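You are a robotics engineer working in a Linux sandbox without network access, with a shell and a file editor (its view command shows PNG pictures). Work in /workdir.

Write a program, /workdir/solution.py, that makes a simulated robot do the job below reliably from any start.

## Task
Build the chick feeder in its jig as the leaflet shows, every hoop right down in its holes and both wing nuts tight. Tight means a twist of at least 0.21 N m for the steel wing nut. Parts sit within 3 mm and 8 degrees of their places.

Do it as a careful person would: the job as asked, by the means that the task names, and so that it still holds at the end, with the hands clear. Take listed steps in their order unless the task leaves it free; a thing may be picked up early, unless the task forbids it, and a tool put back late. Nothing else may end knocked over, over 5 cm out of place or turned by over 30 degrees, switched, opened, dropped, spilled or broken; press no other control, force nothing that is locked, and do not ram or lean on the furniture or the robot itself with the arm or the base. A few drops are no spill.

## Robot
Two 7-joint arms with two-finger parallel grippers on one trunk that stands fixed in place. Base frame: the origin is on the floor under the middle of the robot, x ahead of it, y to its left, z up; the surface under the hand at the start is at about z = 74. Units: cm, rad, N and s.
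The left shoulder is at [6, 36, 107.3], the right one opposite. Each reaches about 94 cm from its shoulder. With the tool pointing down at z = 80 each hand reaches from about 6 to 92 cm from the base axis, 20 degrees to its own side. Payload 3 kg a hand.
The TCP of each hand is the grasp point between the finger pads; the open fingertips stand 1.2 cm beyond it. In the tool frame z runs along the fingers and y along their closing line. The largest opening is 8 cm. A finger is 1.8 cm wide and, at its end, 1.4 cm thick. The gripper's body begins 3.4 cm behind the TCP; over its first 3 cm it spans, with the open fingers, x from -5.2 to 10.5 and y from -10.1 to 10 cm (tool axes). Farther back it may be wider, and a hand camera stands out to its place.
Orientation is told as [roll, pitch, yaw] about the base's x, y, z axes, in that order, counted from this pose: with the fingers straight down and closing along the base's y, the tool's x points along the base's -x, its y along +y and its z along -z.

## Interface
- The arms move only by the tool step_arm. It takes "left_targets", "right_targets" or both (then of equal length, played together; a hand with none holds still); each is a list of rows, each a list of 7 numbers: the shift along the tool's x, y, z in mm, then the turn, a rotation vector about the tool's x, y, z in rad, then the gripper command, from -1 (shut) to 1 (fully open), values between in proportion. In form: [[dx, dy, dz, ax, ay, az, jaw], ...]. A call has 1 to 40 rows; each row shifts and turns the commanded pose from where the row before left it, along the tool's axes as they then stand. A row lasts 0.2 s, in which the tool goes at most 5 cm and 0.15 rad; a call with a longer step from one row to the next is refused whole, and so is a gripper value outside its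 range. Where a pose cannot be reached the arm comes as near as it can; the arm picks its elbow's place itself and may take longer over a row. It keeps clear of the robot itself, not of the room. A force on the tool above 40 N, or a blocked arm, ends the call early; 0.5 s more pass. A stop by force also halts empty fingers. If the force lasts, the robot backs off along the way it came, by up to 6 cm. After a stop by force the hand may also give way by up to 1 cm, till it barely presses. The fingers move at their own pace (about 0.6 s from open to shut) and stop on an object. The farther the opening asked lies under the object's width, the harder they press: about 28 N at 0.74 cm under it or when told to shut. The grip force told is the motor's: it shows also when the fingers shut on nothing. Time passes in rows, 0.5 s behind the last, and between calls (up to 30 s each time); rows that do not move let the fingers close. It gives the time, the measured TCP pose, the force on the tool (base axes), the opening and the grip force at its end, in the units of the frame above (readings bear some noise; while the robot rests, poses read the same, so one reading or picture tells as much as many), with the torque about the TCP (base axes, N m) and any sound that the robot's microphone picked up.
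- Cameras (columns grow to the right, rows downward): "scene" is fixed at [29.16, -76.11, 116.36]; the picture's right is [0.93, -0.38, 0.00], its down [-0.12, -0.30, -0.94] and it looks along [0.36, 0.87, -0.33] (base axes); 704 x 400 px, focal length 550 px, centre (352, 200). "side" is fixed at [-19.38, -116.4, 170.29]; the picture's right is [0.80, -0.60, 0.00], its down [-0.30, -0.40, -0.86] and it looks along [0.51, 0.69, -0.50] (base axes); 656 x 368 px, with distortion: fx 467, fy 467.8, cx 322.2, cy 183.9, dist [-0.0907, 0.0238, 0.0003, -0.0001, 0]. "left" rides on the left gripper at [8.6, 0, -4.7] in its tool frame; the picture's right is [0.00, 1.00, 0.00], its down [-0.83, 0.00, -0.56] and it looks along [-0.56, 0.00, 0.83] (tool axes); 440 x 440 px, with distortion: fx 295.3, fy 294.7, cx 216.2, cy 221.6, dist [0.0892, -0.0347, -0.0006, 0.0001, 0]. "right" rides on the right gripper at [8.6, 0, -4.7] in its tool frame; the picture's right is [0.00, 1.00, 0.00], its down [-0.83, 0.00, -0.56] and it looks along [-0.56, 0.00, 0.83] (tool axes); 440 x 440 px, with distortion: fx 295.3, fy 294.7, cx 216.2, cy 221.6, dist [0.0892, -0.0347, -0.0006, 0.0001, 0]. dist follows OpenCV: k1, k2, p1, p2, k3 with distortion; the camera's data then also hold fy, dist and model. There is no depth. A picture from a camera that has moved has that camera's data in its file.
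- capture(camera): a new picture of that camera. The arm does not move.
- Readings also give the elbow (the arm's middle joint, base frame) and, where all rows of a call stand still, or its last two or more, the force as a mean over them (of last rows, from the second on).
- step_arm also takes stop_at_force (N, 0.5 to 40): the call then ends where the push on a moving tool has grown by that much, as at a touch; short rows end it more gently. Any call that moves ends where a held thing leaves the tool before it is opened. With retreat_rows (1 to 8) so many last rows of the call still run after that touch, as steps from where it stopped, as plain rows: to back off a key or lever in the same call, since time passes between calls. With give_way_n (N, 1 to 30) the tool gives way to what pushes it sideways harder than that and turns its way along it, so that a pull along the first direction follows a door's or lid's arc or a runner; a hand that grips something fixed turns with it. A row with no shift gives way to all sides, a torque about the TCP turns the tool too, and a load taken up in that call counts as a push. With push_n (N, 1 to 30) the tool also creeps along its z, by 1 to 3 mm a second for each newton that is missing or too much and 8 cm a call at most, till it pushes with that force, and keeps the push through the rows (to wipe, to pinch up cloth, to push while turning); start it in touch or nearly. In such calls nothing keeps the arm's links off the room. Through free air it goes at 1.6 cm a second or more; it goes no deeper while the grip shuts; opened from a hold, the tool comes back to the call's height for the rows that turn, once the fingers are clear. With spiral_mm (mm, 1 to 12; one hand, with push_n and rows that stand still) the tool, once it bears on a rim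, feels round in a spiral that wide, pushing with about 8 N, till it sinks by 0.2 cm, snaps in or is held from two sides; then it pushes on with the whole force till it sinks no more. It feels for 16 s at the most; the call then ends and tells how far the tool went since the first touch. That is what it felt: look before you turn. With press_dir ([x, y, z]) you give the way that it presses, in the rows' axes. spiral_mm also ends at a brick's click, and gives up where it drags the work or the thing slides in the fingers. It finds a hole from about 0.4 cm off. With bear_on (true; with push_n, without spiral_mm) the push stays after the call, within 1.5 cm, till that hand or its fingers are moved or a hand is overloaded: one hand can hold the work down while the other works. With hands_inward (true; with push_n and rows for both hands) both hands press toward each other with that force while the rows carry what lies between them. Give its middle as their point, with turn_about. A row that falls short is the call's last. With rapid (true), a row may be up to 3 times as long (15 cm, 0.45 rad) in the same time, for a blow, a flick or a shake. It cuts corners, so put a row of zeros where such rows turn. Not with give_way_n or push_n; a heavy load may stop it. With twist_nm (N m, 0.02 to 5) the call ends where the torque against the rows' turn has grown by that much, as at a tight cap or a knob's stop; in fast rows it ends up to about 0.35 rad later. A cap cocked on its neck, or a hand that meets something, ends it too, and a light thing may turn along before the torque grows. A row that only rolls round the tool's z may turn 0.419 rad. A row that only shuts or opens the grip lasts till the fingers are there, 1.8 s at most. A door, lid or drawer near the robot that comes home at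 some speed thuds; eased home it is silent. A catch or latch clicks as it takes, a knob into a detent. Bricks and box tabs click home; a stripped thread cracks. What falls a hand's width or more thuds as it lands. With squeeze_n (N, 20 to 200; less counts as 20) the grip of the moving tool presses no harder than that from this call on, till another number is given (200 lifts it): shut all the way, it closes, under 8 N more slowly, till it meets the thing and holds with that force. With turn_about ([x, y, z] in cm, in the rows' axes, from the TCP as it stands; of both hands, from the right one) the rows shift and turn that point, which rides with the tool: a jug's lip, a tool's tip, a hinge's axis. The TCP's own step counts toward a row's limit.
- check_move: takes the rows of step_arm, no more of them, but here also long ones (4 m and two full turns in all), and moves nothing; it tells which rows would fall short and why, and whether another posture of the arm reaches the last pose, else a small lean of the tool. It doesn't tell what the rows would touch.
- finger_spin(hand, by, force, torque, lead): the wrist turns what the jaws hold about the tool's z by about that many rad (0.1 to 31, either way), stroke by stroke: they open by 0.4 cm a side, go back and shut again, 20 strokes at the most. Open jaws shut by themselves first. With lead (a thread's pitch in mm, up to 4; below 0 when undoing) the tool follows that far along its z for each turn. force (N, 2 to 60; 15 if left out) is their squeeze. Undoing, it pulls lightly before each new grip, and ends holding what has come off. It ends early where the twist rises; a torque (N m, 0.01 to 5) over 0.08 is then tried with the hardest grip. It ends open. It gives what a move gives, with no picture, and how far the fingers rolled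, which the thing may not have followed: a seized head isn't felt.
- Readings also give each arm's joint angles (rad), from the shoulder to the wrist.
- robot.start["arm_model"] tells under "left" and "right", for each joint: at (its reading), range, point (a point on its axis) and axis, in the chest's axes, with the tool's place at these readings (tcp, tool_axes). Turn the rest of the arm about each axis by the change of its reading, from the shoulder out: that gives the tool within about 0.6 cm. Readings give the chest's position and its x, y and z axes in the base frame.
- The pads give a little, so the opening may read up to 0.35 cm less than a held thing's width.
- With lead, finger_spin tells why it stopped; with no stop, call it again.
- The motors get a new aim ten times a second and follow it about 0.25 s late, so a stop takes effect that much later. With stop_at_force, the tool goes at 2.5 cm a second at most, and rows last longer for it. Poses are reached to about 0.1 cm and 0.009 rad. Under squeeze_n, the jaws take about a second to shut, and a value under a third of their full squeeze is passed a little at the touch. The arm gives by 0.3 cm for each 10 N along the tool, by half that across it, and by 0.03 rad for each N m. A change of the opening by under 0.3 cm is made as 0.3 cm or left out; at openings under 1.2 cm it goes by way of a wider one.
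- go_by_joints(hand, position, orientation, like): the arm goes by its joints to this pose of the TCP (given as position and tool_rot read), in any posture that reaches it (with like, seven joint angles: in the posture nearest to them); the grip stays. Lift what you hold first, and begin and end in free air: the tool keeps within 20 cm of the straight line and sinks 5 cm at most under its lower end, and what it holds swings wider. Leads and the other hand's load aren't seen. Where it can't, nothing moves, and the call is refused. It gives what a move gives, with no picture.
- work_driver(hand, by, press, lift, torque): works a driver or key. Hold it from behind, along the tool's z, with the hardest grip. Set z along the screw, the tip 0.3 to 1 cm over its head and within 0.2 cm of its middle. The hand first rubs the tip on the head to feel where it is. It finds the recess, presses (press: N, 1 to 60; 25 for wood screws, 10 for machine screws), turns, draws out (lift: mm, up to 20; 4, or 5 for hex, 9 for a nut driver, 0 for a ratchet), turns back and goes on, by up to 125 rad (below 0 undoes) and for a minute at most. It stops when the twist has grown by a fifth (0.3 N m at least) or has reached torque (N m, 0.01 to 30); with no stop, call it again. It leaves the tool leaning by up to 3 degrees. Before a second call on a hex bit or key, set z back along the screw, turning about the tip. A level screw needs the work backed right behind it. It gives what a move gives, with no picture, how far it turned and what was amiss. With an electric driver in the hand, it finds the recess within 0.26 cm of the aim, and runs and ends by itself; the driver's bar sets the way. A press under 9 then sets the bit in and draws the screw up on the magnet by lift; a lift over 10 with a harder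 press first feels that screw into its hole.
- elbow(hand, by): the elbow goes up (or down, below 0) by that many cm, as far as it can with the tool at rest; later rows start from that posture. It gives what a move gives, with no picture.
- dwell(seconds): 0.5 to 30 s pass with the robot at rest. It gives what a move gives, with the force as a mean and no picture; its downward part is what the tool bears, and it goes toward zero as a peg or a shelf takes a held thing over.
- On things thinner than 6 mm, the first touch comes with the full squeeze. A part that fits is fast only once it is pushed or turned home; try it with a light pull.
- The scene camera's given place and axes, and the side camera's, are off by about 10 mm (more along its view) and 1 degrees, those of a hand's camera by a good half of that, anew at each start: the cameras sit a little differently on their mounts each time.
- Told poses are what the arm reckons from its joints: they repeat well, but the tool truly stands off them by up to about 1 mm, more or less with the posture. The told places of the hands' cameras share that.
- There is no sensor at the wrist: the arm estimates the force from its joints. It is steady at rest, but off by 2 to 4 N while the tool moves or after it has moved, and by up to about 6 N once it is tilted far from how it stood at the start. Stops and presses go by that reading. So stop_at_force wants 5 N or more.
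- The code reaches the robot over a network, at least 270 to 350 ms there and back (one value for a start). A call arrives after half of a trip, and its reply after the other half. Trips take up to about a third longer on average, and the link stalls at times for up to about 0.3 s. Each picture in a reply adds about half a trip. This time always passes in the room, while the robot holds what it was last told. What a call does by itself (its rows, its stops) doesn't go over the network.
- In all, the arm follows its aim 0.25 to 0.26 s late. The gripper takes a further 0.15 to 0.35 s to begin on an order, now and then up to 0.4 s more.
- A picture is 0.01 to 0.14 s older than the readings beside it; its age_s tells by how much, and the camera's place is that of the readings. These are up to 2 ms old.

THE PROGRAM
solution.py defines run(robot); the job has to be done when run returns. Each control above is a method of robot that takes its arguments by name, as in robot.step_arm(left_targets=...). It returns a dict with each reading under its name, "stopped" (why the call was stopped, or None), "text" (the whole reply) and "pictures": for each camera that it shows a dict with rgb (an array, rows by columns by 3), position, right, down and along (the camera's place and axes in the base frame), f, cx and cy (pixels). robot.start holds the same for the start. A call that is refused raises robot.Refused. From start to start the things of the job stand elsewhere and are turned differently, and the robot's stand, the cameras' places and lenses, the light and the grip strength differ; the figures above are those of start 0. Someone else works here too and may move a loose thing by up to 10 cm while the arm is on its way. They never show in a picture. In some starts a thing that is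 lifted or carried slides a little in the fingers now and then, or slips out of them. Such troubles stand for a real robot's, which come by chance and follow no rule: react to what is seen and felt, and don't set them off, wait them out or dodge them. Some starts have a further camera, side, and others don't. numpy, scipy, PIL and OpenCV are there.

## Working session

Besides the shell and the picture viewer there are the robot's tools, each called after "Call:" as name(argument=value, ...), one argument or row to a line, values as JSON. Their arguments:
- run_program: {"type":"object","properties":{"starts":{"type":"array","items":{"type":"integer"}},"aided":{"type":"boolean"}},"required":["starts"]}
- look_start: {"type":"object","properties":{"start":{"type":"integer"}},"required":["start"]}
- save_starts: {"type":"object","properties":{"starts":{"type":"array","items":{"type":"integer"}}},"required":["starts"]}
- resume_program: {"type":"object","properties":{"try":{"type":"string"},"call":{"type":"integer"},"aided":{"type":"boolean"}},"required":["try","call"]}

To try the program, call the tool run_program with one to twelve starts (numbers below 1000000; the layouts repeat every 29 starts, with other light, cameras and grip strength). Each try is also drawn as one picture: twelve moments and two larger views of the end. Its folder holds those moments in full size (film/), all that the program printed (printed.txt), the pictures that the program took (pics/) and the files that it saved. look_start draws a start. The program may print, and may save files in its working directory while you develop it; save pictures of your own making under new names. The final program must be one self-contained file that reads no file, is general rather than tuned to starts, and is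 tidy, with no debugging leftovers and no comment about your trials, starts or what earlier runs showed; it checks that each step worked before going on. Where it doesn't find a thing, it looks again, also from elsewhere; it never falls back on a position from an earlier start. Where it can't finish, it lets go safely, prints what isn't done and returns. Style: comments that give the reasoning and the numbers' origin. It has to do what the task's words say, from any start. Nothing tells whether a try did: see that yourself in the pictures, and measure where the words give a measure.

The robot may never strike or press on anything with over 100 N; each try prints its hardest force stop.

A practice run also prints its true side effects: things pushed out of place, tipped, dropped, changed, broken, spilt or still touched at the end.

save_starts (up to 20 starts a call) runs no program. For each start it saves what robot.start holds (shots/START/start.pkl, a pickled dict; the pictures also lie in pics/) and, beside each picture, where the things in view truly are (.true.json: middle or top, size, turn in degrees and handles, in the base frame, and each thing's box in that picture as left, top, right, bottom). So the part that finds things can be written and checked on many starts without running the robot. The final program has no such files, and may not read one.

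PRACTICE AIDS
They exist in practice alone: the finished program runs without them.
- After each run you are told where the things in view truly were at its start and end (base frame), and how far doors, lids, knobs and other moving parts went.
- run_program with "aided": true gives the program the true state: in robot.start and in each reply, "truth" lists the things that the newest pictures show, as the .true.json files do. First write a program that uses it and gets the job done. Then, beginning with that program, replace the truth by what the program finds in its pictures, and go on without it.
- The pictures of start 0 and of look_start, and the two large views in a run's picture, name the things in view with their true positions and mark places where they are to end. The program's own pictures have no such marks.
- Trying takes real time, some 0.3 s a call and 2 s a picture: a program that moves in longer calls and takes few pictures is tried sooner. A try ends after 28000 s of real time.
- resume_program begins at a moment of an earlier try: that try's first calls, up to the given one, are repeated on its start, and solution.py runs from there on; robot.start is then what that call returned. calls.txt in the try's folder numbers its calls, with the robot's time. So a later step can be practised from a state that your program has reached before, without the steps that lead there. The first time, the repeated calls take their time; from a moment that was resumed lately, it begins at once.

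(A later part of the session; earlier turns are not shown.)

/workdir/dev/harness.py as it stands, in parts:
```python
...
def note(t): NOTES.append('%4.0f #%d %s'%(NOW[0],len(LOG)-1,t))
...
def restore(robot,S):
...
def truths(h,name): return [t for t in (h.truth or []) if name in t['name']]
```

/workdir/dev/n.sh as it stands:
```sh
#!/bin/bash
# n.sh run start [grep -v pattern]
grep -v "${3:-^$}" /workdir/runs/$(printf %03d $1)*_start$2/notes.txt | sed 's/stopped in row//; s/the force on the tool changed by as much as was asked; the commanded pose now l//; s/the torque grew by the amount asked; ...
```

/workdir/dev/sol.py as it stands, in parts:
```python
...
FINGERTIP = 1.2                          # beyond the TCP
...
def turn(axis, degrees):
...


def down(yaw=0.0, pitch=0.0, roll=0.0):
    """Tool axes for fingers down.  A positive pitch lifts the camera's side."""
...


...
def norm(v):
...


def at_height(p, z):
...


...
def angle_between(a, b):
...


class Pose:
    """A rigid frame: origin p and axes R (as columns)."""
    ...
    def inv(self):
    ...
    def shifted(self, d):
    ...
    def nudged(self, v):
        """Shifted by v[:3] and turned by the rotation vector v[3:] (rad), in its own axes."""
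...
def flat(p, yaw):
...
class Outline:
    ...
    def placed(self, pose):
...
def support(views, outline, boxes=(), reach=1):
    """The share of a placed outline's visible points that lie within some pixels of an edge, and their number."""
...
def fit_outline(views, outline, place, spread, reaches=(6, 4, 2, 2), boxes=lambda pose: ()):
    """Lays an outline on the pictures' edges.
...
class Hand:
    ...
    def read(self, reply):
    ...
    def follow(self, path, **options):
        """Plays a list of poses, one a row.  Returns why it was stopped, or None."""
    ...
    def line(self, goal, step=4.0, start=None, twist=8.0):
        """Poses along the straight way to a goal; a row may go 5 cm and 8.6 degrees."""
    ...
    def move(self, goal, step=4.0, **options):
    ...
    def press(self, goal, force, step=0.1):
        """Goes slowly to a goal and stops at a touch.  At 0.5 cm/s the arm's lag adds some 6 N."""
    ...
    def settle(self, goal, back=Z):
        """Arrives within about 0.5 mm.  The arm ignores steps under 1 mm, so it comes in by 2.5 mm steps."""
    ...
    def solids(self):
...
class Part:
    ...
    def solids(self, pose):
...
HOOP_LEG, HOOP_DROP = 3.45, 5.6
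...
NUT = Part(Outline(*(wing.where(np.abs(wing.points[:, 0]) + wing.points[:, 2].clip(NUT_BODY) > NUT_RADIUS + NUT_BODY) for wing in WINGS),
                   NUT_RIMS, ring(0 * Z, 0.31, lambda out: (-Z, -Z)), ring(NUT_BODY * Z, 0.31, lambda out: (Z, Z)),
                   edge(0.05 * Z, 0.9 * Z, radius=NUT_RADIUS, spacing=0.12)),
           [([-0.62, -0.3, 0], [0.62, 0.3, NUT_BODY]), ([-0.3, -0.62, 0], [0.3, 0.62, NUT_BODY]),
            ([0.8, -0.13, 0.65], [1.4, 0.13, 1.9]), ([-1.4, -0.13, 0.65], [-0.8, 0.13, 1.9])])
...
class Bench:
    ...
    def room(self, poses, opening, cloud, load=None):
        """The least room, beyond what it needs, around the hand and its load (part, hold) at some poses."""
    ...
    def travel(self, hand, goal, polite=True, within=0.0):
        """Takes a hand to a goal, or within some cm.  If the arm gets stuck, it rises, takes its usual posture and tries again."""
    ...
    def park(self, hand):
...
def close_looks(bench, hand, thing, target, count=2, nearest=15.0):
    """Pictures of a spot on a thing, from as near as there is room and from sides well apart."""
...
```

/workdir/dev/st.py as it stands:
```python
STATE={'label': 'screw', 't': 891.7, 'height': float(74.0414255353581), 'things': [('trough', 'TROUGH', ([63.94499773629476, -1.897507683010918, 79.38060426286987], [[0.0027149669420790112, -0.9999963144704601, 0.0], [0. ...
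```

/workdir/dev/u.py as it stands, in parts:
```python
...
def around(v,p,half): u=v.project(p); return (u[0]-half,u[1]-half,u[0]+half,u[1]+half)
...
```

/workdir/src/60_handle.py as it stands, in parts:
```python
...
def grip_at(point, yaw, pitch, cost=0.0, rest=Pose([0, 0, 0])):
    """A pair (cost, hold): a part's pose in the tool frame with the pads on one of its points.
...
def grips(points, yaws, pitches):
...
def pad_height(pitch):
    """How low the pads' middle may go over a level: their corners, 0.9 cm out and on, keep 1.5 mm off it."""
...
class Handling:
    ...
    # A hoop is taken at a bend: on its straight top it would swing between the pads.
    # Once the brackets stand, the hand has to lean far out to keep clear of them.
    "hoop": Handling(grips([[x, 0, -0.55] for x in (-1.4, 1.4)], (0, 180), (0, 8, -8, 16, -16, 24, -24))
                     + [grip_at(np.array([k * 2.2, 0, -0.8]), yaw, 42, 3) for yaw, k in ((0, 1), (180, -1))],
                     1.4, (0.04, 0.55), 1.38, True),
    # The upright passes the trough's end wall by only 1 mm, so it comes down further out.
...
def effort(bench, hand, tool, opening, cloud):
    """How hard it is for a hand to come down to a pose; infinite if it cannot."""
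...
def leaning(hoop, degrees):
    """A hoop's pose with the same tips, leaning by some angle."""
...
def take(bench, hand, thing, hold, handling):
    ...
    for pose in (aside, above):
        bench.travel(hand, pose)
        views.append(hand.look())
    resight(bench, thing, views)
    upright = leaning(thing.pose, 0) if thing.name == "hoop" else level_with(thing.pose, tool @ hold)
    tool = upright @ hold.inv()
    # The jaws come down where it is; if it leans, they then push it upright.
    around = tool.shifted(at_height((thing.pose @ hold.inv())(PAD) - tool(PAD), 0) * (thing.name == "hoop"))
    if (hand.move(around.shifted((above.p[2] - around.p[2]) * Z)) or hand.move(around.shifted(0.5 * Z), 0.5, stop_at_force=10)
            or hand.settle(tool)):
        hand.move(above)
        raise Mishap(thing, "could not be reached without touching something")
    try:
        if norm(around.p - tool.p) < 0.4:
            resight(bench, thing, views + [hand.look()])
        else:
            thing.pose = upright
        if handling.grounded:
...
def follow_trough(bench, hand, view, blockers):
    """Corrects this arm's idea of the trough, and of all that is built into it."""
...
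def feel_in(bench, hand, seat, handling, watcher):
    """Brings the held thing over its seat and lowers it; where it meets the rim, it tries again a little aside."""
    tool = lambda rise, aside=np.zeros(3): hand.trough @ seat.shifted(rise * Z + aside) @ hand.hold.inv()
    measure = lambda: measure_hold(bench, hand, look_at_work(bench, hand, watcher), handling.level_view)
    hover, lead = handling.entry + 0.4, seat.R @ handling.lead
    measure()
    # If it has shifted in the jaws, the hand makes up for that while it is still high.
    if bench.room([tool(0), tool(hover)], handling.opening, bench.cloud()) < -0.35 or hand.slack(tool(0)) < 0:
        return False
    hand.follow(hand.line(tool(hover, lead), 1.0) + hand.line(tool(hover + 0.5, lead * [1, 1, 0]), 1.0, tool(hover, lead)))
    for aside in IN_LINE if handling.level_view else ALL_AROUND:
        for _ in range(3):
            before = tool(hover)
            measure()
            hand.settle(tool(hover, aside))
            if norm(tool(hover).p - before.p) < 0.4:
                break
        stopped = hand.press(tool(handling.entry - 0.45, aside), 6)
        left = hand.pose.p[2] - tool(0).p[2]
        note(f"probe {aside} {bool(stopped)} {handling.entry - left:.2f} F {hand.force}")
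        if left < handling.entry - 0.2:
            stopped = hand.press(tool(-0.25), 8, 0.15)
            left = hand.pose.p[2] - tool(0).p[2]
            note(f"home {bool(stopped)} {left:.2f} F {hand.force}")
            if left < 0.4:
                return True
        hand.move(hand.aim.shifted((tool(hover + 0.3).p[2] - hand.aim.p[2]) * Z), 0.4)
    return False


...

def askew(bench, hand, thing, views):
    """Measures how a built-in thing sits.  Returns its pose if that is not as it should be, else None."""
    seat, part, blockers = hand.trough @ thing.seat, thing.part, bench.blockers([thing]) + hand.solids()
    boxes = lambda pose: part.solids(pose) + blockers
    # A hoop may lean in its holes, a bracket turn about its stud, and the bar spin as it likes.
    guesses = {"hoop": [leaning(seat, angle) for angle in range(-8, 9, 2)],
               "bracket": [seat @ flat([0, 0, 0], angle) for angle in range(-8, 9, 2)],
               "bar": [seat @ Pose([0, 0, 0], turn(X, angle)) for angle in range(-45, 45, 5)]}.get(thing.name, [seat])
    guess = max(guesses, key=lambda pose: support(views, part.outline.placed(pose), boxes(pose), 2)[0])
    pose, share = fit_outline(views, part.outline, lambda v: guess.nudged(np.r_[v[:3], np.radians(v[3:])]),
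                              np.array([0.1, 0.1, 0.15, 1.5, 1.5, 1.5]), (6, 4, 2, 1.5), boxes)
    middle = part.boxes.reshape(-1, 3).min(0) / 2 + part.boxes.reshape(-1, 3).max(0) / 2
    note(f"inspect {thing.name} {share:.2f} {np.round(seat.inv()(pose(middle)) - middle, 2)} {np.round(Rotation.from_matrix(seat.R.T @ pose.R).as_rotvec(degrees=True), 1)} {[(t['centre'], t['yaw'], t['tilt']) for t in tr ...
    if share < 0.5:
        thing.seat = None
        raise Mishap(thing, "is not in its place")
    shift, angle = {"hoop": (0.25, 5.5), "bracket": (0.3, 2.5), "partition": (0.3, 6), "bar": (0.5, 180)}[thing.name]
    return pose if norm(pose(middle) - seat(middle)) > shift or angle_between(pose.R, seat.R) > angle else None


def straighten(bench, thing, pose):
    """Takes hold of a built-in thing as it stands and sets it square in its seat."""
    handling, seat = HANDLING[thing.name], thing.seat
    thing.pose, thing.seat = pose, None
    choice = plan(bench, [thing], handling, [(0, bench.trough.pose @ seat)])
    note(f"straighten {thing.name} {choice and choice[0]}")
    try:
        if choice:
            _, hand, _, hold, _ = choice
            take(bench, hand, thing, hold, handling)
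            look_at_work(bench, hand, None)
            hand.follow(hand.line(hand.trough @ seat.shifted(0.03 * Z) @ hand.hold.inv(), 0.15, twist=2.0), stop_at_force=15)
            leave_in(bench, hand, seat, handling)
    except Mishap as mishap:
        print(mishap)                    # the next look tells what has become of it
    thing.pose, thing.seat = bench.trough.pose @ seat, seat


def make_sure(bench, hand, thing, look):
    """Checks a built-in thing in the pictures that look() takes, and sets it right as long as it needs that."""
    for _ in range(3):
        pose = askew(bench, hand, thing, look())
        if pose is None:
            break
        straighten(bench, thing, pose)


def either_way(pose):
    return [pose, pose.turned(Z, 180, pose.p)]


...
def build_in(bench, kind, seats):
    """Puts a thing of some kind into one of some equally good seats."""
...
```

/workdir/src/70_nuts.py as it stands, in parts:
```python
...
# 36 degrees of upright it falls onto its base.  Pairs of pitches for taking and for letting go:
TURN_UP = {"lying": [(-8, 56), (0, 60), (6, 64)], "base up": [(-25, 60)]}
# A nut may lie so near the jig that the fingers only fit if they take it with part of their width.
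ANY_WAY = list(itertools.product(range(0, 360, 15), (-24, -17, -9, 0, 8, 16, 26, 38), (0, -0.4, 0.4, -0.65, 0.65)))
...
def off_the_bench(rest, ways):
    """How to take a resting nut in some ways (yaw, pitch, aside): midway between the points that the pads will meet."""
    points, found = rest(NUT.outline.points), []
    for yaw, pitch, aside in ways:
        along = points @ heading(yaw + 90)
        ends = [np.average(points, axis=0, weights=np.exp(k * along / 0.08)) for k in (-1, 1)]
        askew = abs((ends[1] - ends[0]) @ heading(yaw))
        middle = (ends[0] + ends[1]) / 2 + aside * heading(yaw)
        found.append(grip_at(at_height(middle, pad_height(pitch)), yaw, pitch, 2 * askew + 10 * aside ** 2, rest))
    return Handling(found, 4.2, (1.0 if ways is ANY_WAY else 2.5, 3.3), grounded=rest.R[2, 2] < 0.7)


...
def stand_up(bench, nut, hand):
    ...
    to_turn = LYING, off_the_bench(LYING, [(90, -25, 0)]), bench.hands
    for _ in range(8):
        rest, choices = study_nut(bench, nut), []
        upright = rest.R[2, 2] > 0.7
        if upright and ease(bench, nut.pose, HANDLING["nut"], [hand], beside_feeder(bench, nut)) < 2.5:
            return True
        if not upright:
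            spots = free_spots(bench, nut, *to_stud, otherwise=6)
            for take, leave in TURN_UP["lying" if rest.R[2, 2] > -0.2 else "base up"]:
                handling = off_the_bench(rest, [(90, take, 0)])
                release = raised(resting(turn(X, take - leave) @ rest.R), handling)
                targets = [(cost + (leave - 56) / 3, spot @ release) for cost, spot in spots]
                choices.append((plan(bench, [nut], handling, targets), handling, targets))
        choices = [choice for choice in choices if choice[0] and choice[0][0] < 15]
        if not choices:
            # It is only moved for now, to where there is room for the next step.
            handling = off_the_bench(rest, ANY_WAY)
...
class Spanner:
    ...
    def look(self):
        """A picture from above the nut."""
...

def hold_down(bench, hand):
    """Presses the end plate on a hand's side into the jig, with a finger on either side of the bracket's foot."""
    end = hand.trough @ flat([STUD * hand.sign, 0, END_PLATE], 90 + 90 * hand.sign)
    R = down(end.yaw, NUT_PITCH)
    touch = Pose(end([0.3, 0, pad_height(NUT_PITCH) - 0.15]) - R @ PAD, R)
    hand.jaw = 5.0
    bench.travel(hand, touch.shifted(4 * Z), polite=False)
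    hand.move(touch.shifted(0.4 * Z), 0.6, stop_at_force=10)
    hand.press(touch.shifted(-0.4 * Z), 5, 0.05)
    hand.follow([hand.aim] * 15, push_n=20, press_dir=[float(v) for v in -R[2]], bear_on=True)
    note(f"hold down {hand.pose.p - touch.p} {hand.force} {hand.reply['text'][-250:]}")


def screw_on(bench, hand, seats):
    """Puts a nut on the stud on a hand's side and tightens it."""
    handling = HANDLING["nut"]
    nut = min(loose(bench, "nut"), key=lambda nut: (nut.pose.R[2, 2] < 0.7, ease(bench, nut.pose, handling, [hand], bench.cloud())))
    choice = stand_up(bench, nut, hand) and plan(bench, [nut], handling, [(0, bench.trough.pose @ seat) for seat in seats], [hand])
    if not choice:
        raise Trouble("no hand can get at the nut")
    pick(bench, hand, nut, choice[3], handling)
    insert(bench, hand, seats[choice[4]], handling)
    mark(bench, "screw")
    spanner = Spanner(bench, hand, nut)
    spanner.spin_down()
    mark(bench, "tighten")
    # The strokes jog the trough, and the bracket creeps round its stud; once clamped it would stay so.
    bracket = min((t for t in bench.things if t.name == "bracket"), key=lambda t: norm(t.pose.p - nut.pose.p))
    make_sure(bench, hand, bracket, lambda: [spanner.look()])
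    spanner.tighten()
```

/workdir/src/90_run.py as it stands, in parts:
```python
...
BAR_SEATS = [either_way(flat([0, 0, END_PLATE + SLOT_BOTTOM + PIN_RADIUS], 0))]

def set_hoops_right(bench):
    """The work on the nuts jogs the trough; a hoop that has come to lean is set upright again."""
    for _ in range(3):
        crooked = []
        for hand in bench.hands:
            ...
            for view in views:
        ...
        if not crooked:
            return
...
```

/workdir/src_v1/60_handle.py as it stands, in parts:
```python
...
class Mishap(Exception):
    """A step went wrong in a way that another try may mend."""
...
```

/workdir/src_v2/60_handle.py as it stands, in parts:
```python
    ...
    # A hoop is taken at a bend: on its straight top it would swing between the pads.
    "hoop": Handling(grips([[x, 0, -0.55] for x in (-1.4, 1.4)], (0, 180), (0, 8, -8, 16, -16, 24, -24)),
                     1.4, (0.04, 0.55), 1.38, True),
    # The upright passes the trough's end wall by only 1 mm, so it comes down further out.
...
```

```bash
cd /workdir && W=200 dev/n.sh 28 8 'trough left\|stroke\|wings' | sed 's/, 81.7//g' | head -50
```

```text
 903 #-1 STOP  11 (right hand): the force on the tool changed by as much as was asked; the commanded pose now  [ 63.97 -18.46  76.96] F[-1.6  1.1  0. ]
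 907 #-1 hold down [-0.042  0.011  0.04 ] [-6.4 -1.1 19.9] 951, 1.925, -1.251, 0.836, -0.799]
right_elbow: [30.8, -57.21, 107.98]
right joints allow a turn about the tool's z of: [3.665, -2.793]
chest position: [-0.03, 0.02, 107.3]
chest axes: [[1.0, 0.0, 0.0005], [0.0, 1.0, -0.0001], [-0.0005, 0.0001, 1.0]]
 912 #1 b 3 2 4 2 2 2 2 2[([63.9, 13.2], 90.0), ([64.0, -17.3], -90.0)] [-6.2, -1.0, 20.0] [-1.   1.7  1.4]
 914 #2 s 4 3 8 2 3 3 2 2[([63.9, 13.2], 90.0), ([64.0, -17.3], -90.0)] [-5.8, -0.9, 19.6] [0.9 1.1 4. ]
 916 #3 t 4 3 8 2 3 3 2 2[([63.9, 13.3], 90.0), ([64.0, -17.3], -90.0)] [-5.2, -0.7, 19.1] [-2.2  0.8  5. ]
 919 #4 o 4 3 8 2 3 3 2 2[([63.9, 13.3], 90.0), ([64.0, -17.3], -90.0)] [-5.3, -0.8, 19.4] [0.5 0.3 0.6]
 923 #5 b 4 3 8 2 3 3 2 2[([63.9, 13.3], 90.0), ([64.0, -17.3], -90.0)] [-4.8, -0.4, 19.1] [-2.7  0.4  1.6]
 925 #6 s 5 3 8 3 3 3 2 2[([63.8, 13.2], 90.0), ([64.0, -17.3], -89.0)] [-4.4, -1.2, 19.0] [-1.6  2.3  1.2]
 929 #7 t 5 3 8 3 3 3 2 2[([63.9, 13.2], 90.0), ([64.0, -17.3], -90.0)] [-3.7, -1.8, 19.2] [-1.   3.5  1.4]
 931 #8 o 5 3 8 3 3 3 2 2[([63.9, 13.2], 90.0), ([64.0, -17.3], -90.0)] [-3.9, -1.7, 19.2] [0.3 0.9 1.3]
 934 #9 b 5 3 8 3 3 3 2 2[([63.9, 13.2], 90.0), ([64.0, -17.3], -90.0)] [-4.2, -2.2, 19.4] [-1.1  1.5  0.4]
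 936 #10 s 8 5 8 8 4 4 3 3[([63.8, 13.2], 90.0), ([64.0, -17.3], -89.0)] [-4.3, -2.0, 18.8] [-1.4  3.6  0.3]
 940 #11 t 8 5 8 8 4 4 3 3[([63.9, 13.2], 90.0), ([64.0, -17.3], -90.0)] [-4.8, -2.6, 19.3] [-2.3  5.1  2.2]
 942 #12 o 8 5 8 8 4 4 3 3[([63.9, 13.2], 90.0), ([64.0, -17.3], -90.0)] [-5.1, -1.9, 21.1] [-0.6  0.6  2.3]
 946 #13 b 8 5 8 8 4 4 3 3[([63.9, 13.2], 90.0), ([64.0, -17.3], -90.0)] [-4.8, -1.6, 20.8] [-1.5  0.8  0.4]
 948 #14 s 8 8 8 8 5 5 4 3[([63.8, 13.2], 90.0), ([64.0, -17.3], -89.0)] [-4.8, -0.8, 20.1] [-0.2  2.5  0.5]
 951 #15 t 8 8 8 8 5 5 4 3[([63.9, 13.2], 90.0), ([64.0, -17.3], -89.0)] [-4.7, -0.7, 19.9] [-1.7  5.9  2.3]
 954 #16 o 8 8 8 8 5 5 4 3[([63.9, 13.2], 90.0), ([64.0, -17.3], -89.0)] [-4.7, -1.0, 19.9] [-0.2  2.   0.8]
 957 #17 b 8 8 8 8 5 5 4 3[([63.9, 13.2], 90.0), ([64.0, -17.3], -89.0)] [-4.5, -1.1, 19.8] [-0.9 -0.4  0.6]
 959 #18 s 8 8 8 8 8 8 5 3[([63.8, 13.3], 90.0), ([64.0, -17.3], -89.0)] [-4.5, -1.0, 20.1] [0.8 1.7 0.6]
 963 #19 t 8 8 8 8 8 8 5 3[([64.0, 13.3], 90.0), ([64.0, -17.3], -90.0)] [-4.4, -0.6, 20.1] [-2.   2.5  1.2]
 965 #20 o 8 8 8 8 8 8 5 3[([64.0, 13.3], 90.0), ([64.0, -17.3], -90.0)] [-4.0, -0.5, 19.9] [0.8 0.8 0.8]
 968 #21 b 8 8 8 8 8 8 5 3[([64.0, 13.3], 90.0), ([64.0, -17.3], -90.0)] [-4.3, -0.5, 20.3] [-0.5  0.2  0.9]
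 970 #22 s 8 8 8 8 8 8 8 4[([63.8, 13.2], 89.0), ([64.0, -17.3], -89.0)] [-3.8, -1.8, 20.3] [-2.2  3.3  2.2]
 974 #23 t 8 8 8 8 8 8 8 4[([63.9, 13.2], 89.0), ([64.0, -17.4], -89.0)] [-3.9, -1.9, 20.2] [-0.1  4.2  3.5]
 976 #24 o 8 8 8 8 8 8 8 4[([63.9, 13.2], 89.0), ([64.0, -17.3], -89.0)] [-3.8, -1.8, 20.4] [0.6 1.7 1.7]
 980 #25 b 8 8 8 8 8 8 8 4[([63.9, 13.2], 89.0), ([64.0, -17.3], -89.0)] [-3.7, -1.8, 20.4] [-1.5  0.6  0.1]
 982 #26 s 8 8 8 8 8 8 8 5[([63.8, 13.3], 89.0), ([64.0, -17.3], -89.0)] [-4.8, -2.1, 20.0] [-0.1  2.8  0.2]
 986 #27 t 8 8 8 8 8 8 8 5[([63.9, 13.3], 89.0), ([64.0, -17.3], -89.0)] [-4.2, -1.8, 19.8] [-3.8  3.2  4.1]
 988 #28 o 8 8 8 8 8 8 8 5[([63.9, 13.3], 89.0), ([64.0, -17.3], -89.0)] [-4.3, -1.9, 19.9] [-0.8  0.5  2. ]
 992 #29 b 8 8 8 8 8 8 8 5[([63.9, 13.3], 89.0), ([64.0, -17.3], -89.0)] [-3.9, -1.0, 19.8] [-1.1  1.3  0.3]
 994 #30 s 8 8 8 8 8 8 8 8[([63.8, 13.2], 89.0), ([64.0, -17.3], -89.0)] [-4.7, -0.5, 19.6] [1.3 2.6 0.6]
 997 #31 t 8 8 8 8 8 8 8 8[([63.9, 13.3], 89.0), ([64.0, -17.3], -89.0)] [-4.0, 0.5, 19.0] [-3.3  0.2  2.6]
 999 #32 o 8 8 8 8 8 8 8 8[([63.9, 13.3], 89.0), ([64.0, -17.3], -89.0)] [-4.2, 0.2, 19.3] [-0.1  1.   1.1]
1003 #33 b 8 8 8 8 8 8 8 8[([63.9, 13.3], 89.0), ([64.0, -17.3], -89.0)] [-3.5, 0.8, 18.6] [-2.1  0.9 -0.5]
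1005 #34 s 8 8 8 8 8 8 8 8[([63.9, 13.3], 89.0), ([64.0, -17.3], -89.0)] [-4.1, -1.6, 17.8] [-0.2  2.6  0.9]
1008 #35 t 8 8 8 8 8 8 8 8[([64.0, 13.3], 89.0), ([64.0, -17.4], -89.0)] [-3.8, -0.5, 19.9] [-3.3  2.3  4.5]
1010 #36 o 8 8 8 8 8 8 8 8[([64.0, 13.3], 89.0), ([64.0, -17.4], -89.0)] [-3.9, -0.5, 19.9] [-0.5  0.5  1. ]
1014 #37 b 8 8 8 8 8 8 8 8[([64.0, 13.3], 89.0), ([64.0, -17.4], -89.0)] [-3.8, -0.7, 19.8] [-1.9  0.1  1.2]
1016 #38 s 8 8 8 8 8 8 8 8[([63.9, 13.3], 89.0), ([64.0, -17.3], -89.0)] [-3.0, 0.8, 19.1] [-3.   3.7  1.9]
1019 #39 t 8 8 8 8 8 8 8 8[([64.0, 13.3], 89.0), ([64.0, -17.3], -89.0)] [-3.5, 0.7, 20.1] [-6.1  0.1  5.3]
1022 #40 o 8 8 8 8 8 8 8 8[([63.9, 13.3], 89.0), ([64.0, -17.3], -89.0)] [-4.0, 0.6, 20.5] [-1.4  0.9  1.1]
1025 #41 b 8 8 8 8 8 8 8 8[([63.9, 13.3], 89.0), ([64.0, -17.3], -89.0)] [-4.0, 0.1, 20.4] [-2.5 -0.1  1.3]
1027 #41 STOP  1 (right hand): the force on the tool passed its limit at 40 N (the readings are from after the [64.2  14.37 77.99] F[-3.4  0.8  0.8]
1027 #42 s 8 8 8 8 8 8 8 8[([63.9, 13.2], 89.0), ([64.0, -17.4], -90.0)] [-2.9, 1.2, 2.1] [-3.4  0.8  0.8]
1031 #43 t 8 8 8 8 8 8 8 8[([64.0, 13.3], 89.0), ([64.0, -17.3], -90.0)] [-1.9, 2.3, 1.6] [-3.6 -0.7  4.9]
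```

```bash
cd /workdir
python3 - <<'EOF'
def sub(path, old, new):
    s=open(path).read()
    assert s.count(old)==1, (path, s.count(old), old[:60])
    open(path,'w').write(s.replace(old,new))
s=open('src/70_nuts.py').read()
a=s.index('def hold_down'); b=s.index('def screw_on')
open('src/70_nuts.py','w').write(s[:a]+s[b:])
sub('src/70_nuts.py','make_sure(bench, hand, bracket, lambda: [spanner.look()])','make_sure(bench, hand, bracket, lambda: [spanner.look()], 0)')
sub('src/70_nuts.py','''TURN_UP = {"lying": [(-8, 56), (0, 60), (6, 64)], "base up": [(-25, 60)]}''',
'''# A rolled nut has one tip on the bench, which only the whole lower edge of a pad catches.
TURN_UP = {"level": [(-8, 56), (0, 60), (6, 64)], "rolled": [(0, 58), (0, 62)], "base up": [(-25, 60)]}''')
sub('src/70_nuts.py','''TURN_UP["lying" if rest.R[2, 2] > -0.2 else "base up"]''','''TURN_UP["base up" if rest.R[2, 2] < -0.2 else "rolled" if abs(rest.R[2, 0]) > 0.12 else "level"]''')
sub('src/70_nuts.py','''        found.append(grip_at(at_height(middle, pad_height(pitch)), yaw, pitch, 2 * askew + 10 * aside ** 2, rest))
    return Handling(found, 4.2, (1.0 if ways is ANY_WAY else 2.5, 3.3), grounded=rest.R[2, 2] < 0.7)''',
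'''        height = pad_height(pitch) + 0.3 * upright
        found.append(grip_at(at_height(middle, height), yaw, pitch, 2 * askew + 10 * aside ** 2, rest))
    return Handling(found, 4.2, (1.0 if ways is ANY_WAY else 2.5, 3.3), grounded=not upright)''')
sub('src/70_nuts.py','''    points, found = rest(NUT.outline.points), []''','''    points, upright, found = rest(NUT.outline.points), rest.R[2, 2] > 0.7, []''')

sub('src/60_handle.py','''hand.move(around.shifted(0.5 * Z), 0.5, stop_at_force=10)
            or hand.settle(tool)):''','''hand.move(around.shifted(0.7 * Z), 0.5, stop_at_force=10)
            or hand.settle(tool.shifted(0.2 * handling.grounded * Z))):''')
sub('src/60_handle.py','''    if bench.room([tool(0), tool(hover)], handling.opening, bench.cloud()) < -0.35 or''','''    if bench.room([tool(0), tool(hover)], hand.opening + 0.5, bench.cloud()) < -0.6 or''')
sub('src/60_handle.py','''    # Once the brackets stand, the hand has to lean far out to keep clear of them.
    "hoop": Handling(grips([[x, 0, -0.55] for x in (-1.4, 1.4)], (0, 180), (0, 8, -8, 16, -16, 24, -24))
                     + [grip_at(np.array([k * 2.2, 0, -0.8]), yaw, 42, 3) for yaw, k in ((0, 1), (180, -1))],
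''','''    "hoop": Handling(grips([[x, 0, -0.55] for x in (-1.4, 1.4)], (0, 180), (0, 8, -8, 16, -16, 24, -24)),
''')
s=open('src/60_handle.py').read()
a=s.index('def askew('); b=s.index('def straighten')
s=s[:a]+'''def as_built(bench, hand, thing, views):
    """How a built-in thing sits, and the share of its outline that the pictures bear out."""
    seat, part, blockers = hand.trough @ thing.seat, thing.part, bench.blockers([thing]) + hand.solids()
    boxes = lambda pose: part.solids(pose) + blockers
    # A hoop may lean in its holes, a bracket turn about its stud, and the bar spin as it likes.
    guesses = {"hoop": [leaning(seat.shifted(0.7 * Z), angle).shifted(-0.7 * Z) for angle in range(-8, 9, 2)],
               "bracket": [seat @ flat([0, 0, 0], angle) for angle in range(-8, 9, 2)],
               "bar": [seat @ Pose([0, 0, 0], turn(X, angle)) for angle in range(-45, 45, 5)]}.get(thing.name, [seat])
    guess = max(guesses, key=lambda pose: support(views, part.outline.placed(pose), boxes(pose), 2)[0])
    pose, share = fit_outline(views, part.outline, lambda v: guess.nudged(np.r_[v[:3], np.radians(v[3:])]),
                              np.array([0.1, 0.1, 0.15, 1.5, 1.5, 1.5]), (6, 4, 2, 1.5), boxes)
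    note(f"inspect {thing.name} {share:.2f} {np.round(seat.inv()(pose.p), 2)} {np.round(Rotation.from_matrix(seat.R.T @ pose.R).as_rotvec(degrees=True), 1)} {[(t['centre'], t['yaw'], t['tilt']) for t in truths(hand, thing.name) if norm(t['centre'] - pose(part.cloud.min(0) / 2 + part.cloud.max(0) / 2)) < 1.4]}")
    return pose, share


'''+s[b:]
a=s.index('def make_sure('); b=s.index('def either_way')
s=s[:a]+'''def make_sure(bench, hand, thing, look, least_share=0.5):
    """Checks a built-in thing in the pictures that look() takes, and sets it right as long as it needs that."""
    # A hoop's lean is seen to at the end, so it is judged at its tips.
    point, shift, angle = {"hoop": (-HOOP_DROP * Z, 0.3, 10), "bracket": (0 * Z, 0.3, 3),
                           "partition": (-2.4 * Z, 0.3, 6), "bar": (0 * Z, 0.4, 180)}[thing.name]
    for _ in range(3):
        pose, share = as_built(bench, hand, thing, look())
        seat = hand.trough @ thing.seat
        if share < least_share:
            thing.seat = None
            raise Mishap(thing, "is not in its place")
        if norm(pose(point) - seat(point)) < shift and angle_between(pose.R, seat.R) < angle:
            break
        straighten(bench, thing, pose)


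'''+s[b:]
open('src/60_handle.py','w').write(s)

s=open('src/90_run.py').read()
a=s.index('def set_hoops_right')
s=s[:a]+'''def hoop_leans(bench):
    """Pairs of a hoop and how far its top stands from its place, along the trough."""
    leans = []
    for hand in bench.hands:
        views = close_looks(bench, hand, bench.trough, hand.trough([5.6 * hand.sign, 0, 2]), 2, 19)
        for view in views:
            follow_trough(bench, hand, view, bench.blockers([bench.trough]))
        for hoop in bench.things:
            if hoop.name == "hoop" and hoop.seat is not None and hoop.seat.p[0] * hand.sign > 0:
                pose, _ = as_built(bench, hand, hoop, views)
                leans.append((hoop, hand.trough.inv()(pose.p)[0] - hoop.seat.p[0]))
    return leans


def tip_hoop(bench, hoop, lean):
    """Lays the fingertips on a leaning hoop and draws it just past upright, where the holes' other wall holds it.

    Shutting the jaws on it would jog the trough and fell the others.
    """
    # Its top stands 6.5 mm off when it has fallen over, and at most 1 mm on the far side once it is upright.
    start = np.sign(lean) * (0.65 if abs(lean) > 0.5 else abs(lean))
    touch = hoop.seat.p + [start - 0.3 * np.sign(hoop.seat.p[0]), 0, 0.15 + FINGERTIP]
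    cloud = bench.cloud([hoop])
    hand, tool = min(((hand, hand.trough @ Pose(touch, down(yaw))) for hand in bench.hands for yaw in (0, 180)),
                     key=lambda way: effort(bench, *way, 0, cloud[cloud[:, 2] > hoop.top + 0.5]) + norm(way[0].aim.p - way[1].p) / 20)
    hand.jaw = 0.0
    bench.travel(hand, tool.shifted(1.5 * Z))
    hand.move(tool.shifted(0.3 * Z), 0.4)
    hand.press(tool.shifted(-0.35 * Z), 5, 0.05)
    note(f"tip {hand.side} {hoop.seat.p[0]:.1f} {lean:.2f} touch {hand.pose.p - tool.p} {hand.force}")
    way = hand.trough.R[:, 0] * (-0.25 * np.sign(lean) - start)
    hand.follow([hand.aim] * 3 + hand.line(hand.aim.shifted(way), 0.16), push_n=6)
    note(f"    drawn {hand.pose.p - tool.p} {hand.force}")
    hand.move(hand.aim.shifted(1.5 * Z), 0.3)


def set_hoops_right(bench):
    """The work on the nuts jogs the trough, and the hoops fall over as far as their holes let them: 7.7 degrees."""
    for _ in range(6):
        crooked = [(hoop, lean) for hoop, lean in hoop_leans(bench) if abs(lean) > 0.42]
        if not crooked:
            return
        for hoop, lean in crooked:
            tip_hoop(bench, hoop, lean)
    print("some hoops still lean in their holes")
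'''
open('src/90_run.py','w').write(s)
EOF
cat > dev/e18.py <<'EOF'
def main(robot):
    B=restore(robot,STATE)
    set_hoops_right(B)
    build_in(B,'bar',BAR_SEATS[0])
    hoop_leans(B)
    for h in B.hands: B.park(h)
EOF
python3 dev/state.py 26 8 20; dev/build.sh e18
```

```text
/workdir/runs/026_start8 step call 845 1611.4
```

Call:
resume_program(
  try="026_start8",
  call=845,
  aided=true,
)

```text
start 8: the program ran to its end; ended at 1875 s after 120 calls; force stops 0; side effects: none; picture: runs/029_start8/film.png
truly, at the start (base frame, cm): trough partition middle [53.3, 16.1, 77.2], turned -128.0 degrees; trough partition middle [50.8, 12.9, 77.2], turned -128.0 degrees; wire hoop middle [78.7, 29.3, 77.5], turned -91.0 degrees; wire hoop middle [78.6, 26.0, 77.5], turned -91.0 degrees; wire hoop middle [78.6, 22.8, 77.5], turned -91.0 degrees; wire hoop middle [78.5, 19.6, 77.5], turned -91.0 degrees; wire hoop middle [78.5, 16.4, 77.5], turned -91.0 degrees; wire hoop middle [78.4, 13.3, 77.5], turned -91.0 degrees; wire hoop middle [78.3, 10.0, 77.5], turned -91.0 degrees; wire hoop middle [78.3, 6.9, 77.5], turned -91.0 degrees; fork bracket middle [76.8, -16.3, 80.2], turned 107.0 degrees; fork bracket middle [50.8, -11.7, 80.2], turned -136.0 degrees; red spinner bar middle [80.1, -36.7, 74.8], turned -174.0 degrees; steel wing nut middle [72.8, 0.0, 74.7], turned -117.0 degrees; steel wing nut middle [78.1, -27.4, 74.7], turned 47.0 degrees; partition block middle [52.1, 14.5, 75.0], turned -128.0 degrees
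truly, at the end (base frame, cm): trough partition middle [64.1, -7.5, 78.1], turned 90.0 degrees; trough partition middle [64.1, 3.7, 78.1], turned -90.0 degrees; wire hoop middle [64.0, 7.7, 80.9], turned -90.0 degrees; wire hoop middle [64.0, 5.0, 80.9], turned -90.0 degrees; wire hoop middle [64.0, 2.2, 80.9], turned -90.0 degrees; wire hoop middle [64.0, -0.6, 80.9], turned -90.0 degrees; wire hoop middle [64.2, -3.4, 80.9], turned -90.0 degrees; wire hoop middle [64.2, -6.2, 80.9], turned -90.0 degrees; wire hoop middle [64.1, -9.0, 80.9], turned -90.0 degrees; wire hoop middle [64.1, -11.8, 80.9], turned 90.0 degrees; fork bracket middle [64.1, 13.5, 81.7], turned 92.0 degrees; fork bracket middle [64.0, -17.2, 81.7], turned -89.0 degrees; red spinner bar middle [64.1, -1.9, 86.5], turned -90.0 degrees; steel wing nut middle [64.1, 14.7, 76.7], turned -57.0 degrees; steel wing nut middle [64.1, -18.5, 76.7], turned -67.0 degrees; partition block middle [52.0, 14.5, 75.0], turned -127.0 degrees
```

```bash
cd /workdir && W=170 dev/n.sh 29 8 'trough \|STOP.*asked' | sed 's/, 80.9//g; s/inspect //' | head -90
```

```text
1630 #1 hoop 0.89 [-0.03 -0.46 -0.15] [4.  0.3 0.2] [([64.1, -0.2], -90.0, 8)]
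1630 #1 hoop 0.87 [ 0.01 -0.73  0.  ] [8.5 0.5 0.6] [([64.1, 2.6], -90.0, 8)]
1630 #1 hoop 0.75 [ 0.03 -0.74  0.02] [ 8.4 -0.5 -0.3] [([64.0, 5.4], -90.0, 8)]
1630 #1 hoop 0.89 [ 0.06 -0.72 -0.05] [ 9.3 -0.7 -0.7] [([64.0, 8.2], -90.0, 8)]
1643 #3 hoop 0.80 [ 0.05  0.66 -0.08] [-8.  -0.5  0.1] [([64.1, -11.4], 90.0, 8)]
1643 #3 hoop 0.85 [-0.06 -0.49  0.04] [5.2 0.4 0. ] [([64.1, -8.6], -90.0, 8)]
1643 #3 hoop 0.78 [-0.05 -0.57 -0.03] [ 7.5  0.7 -0.1] [([64.1, -5.8], -90.0, 8)]
1643 #3 hoop 0.88 [-0.06 -0.58  0.03] [7.3 0.6 0.5] [([64.2, -3.0], -90.0, 8)]
1660 #3 tip right 1.4 0.46 touch [-0.075  0.017  0.089] [-2.9  0.4  1.6]
1663 #3     drawn [-0.065 -0.583  0.139] [-4.9  3.6  5.9]
1669 #3 tip right 4.2 0.73 touch [ 0.033 -0.048  0.099] [-3.1 -0.3  1.6]
1672 #3     drawn [ 0.053 -0.768  0.119] [-4.  -0.1  6.9]
1679 #3 tip right 7.0 0.74 touch [-0.01   0.082  0.099] [-2.5  0.6  0. ]
1681 #3     drawn [ 0.    -0.748  0.139] [-4.3  1.6  4.8]
1689 #3 tip right 9.8 0.72 touch [-0.042  0.082  0.109] [-2.8 -0.2  1.3]
1692 #3     drawn [-0.012 -0.748  0.149] [-3.4  0.8  4.2]
1699 #3 tip right -9.8 0.66 touch [0.014 0.012 0.099] [-0.3  0.5 -0.1]
1702 #3     drawn [ 0.034 -0.848  0.149] [-1.8  3.5  5.7]
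1708 #3 tip right -7.0 0.49 touch [-0.008  0.028  0.089] [-1.7  1.5  1.9]
1711 #3     drawn [ 0.022 -0.662  0.139] [-4.5  1.8  4.4]
1720 #3 tip right -4.2 0.57 touch [-0.081  0.052  0.109] [-1.6 -1.2 -0.3]
1722 #3     drawn [-0.021 -0.698  0.149] [-5.9  1.1  6.6]
1729 #3 tip right -1.4 0.58 touch [-0.013  0.032  0.109] [-0.9 -1.4  0.1]
1732 #3     drawn [-0.013 -0.708  0.129] [-3.2  0.   6.8]
1747 #5 hoop 0.91 [ 0.   -0.74  0.  ] [ 8.6 -0.   0.2] [([64.0, -0.2], -90.0, 8)]
1747 #5 hoop 0.92 [ 0.01  0.14 -0.04] [-1.2  0.1 -0.1] [([64.0, 2.2], -90.0, 1)]
1747 #5 hoop 0.89 [0.03 0.17 0.06] [-2.4 -0.7 -0.2] [([64.0, 5.0], -90.0, 2)]
1747 #5 hoop 0.85 [0.03 0.16 0.09] [-2.5 -0.1 -0.1] [([64.0, 7.8], -90.0, 2)]
1758 #7 hoop 0.80 [ 0.04 -0.24 -0.02] [ 3.  -0.1  0.3] [([64.1, -11.8], 90.0, 2)]
1758 #7 hoop 0.87 [-0.06 -0.6  -0.02] [ 6.7  0.5 -0.1] [([64.2, -8.6], -90.0, 8)]
1758 #7 hoop 0.81 [-0.07  0.13 -0.05] [-0.4  0.3 -0.1] [([64.2, -6.2], -90.0, 1)]
1758 #7 hoop 0.78 [-0.05  0.22  0.04] [-2.1  1.   0.4] [([64.2, -3.4], -90.0, 2)]
1765 #7 tip right 1.4 0.74 touch [0.031 0.023 0.068] [-2.3 -1.5  0.8]
1768 #7     drawn [ 0.041 -0.717  0.108] [-3.2  0.9  6.3]
1776 #7 tip right -7.0 0.60 touch [0.084 0.003 0.098] [-0.6 -0.7  0. ]
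1778 #7     drawn [ 0.084 -0.817  0.118] [-2.8 -0.2  6. ]
1796 #9 hoop 0.93 [ 0.01  0.18 -0.01] [-2.5 -0.1  0.1] [([64.0, -0.6], -90.0, 1)]
1796 #9 hoop 0.93 [ 0.    0.13 -0.05] [-1.3 -0.2  0.3] [([64.0, 2.2], -90.0, 1)]
1796 #9 hoop 0.89 [0.04 0.06 0.17] [-1.2 -0.7 -0.5] [([64.0, 5.0], -90.0, 2)]
1796 #9 hoop 0.88 [0.05 0.17 0.02] [-1.8 -0.5 -0.7] [([64.0, 7.7], -90.0, 2)]
1807 #11 hoop 0.86 [ 0.05 -0.26  0.03] [ 2.5 -0.5 -0.2] [([64.1, -11.8], 90.0, 2)]
1807 #11 hoop 0.85 [-0.03  0.22  0.06] [-1.7  0.6  0.4] [([64.1, -9.0], -90.0, 2)]
1807 #11 hoop 0.82 [-0.06  0.18 -0.01] [-0.7  0.2  0.2] [([64.2, -6.2], -90.0, 1)]
1807 #11 hoop 0.82 [-0.06  0.24  0.06] [-2.4  0.9  0.8] [([64.2, -3.4], -90.0, 2)]
1807 #11 plan bar right 2.9 [ 80.1 -36.9  74.9] pitch 0 yaw 5
1813 #13 refit bar 1.00 157 moved [-0.02  0.05 -0.06] 0.1
1820 #14 refit bar 0.81 51 moved [-0.01  0.   -0.02] 0.0
1822 #14 grip 1.64
1829 #15 hold bar 0.93 [ 0.02 -0.   -0.22] [-0.   0.1  0.1]
1831 #16 hold bar 0.97 [0.01 0.01 0.53] [ 0.  -3.2  0.2]
1836 #16 probe [0. 0. 0.] False 0.52 F [-3.6  0.3  0.1]
1839 #16 home True -0.11 F [-4.1  1.3  0.6]
1844 #17 bar 1.00 [-0.03 -0.05 -0.13] [ 0.3 -1.3 -0.3] [([64.1, -1.9, 86.5], -90.0, 0)]
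1858 #19 hoop 0.97 [ 0.03  0.19 -0.03] [-2.  -0.3  0.1] [([64.0, -0.6], -90.0, 1)]
1858 #19 hoop 0.95 [ 0.03  0.18 -0.03] [-2.3  0.  -0.4] [([64.0, 2.2], -90.0, 1)]
1858 #19 hoop 0.90 [ 0.04  0.18 -0.05] [-2.  -0.5 -0.2] [([64.0, 5.0], -90.0, 2)]
1858 #19 hoop 0.95 [0.03 0.22 0.02] [-2.  -0.2  0.1] [([64.0, 7.7], -90.0, 2)]
1870 #21 hoop 0.91 [ 0.02 -0.21  0.04] [ 2.3 -0.4 -0.3] [([64.1, -11.8], 90.0, 2)]
1870 #21 hoop 0.95 [0.01 0.06 0.12] [-0.2  0.4  0.2] [([64.1, -9.0], -90.0, 2)]
1870 #21 hoop 0.89 [-0.02  0.04  0.09] [-0.5  0.4 -0.6] [([64.2, -6.2], -90.0, 1)]
1870 #21 hoop 0.91 [-0.05  0.17 -0.02] [-1.8  0.4  0.2] [([64.2, -3.4], -90.0, 2)]
```

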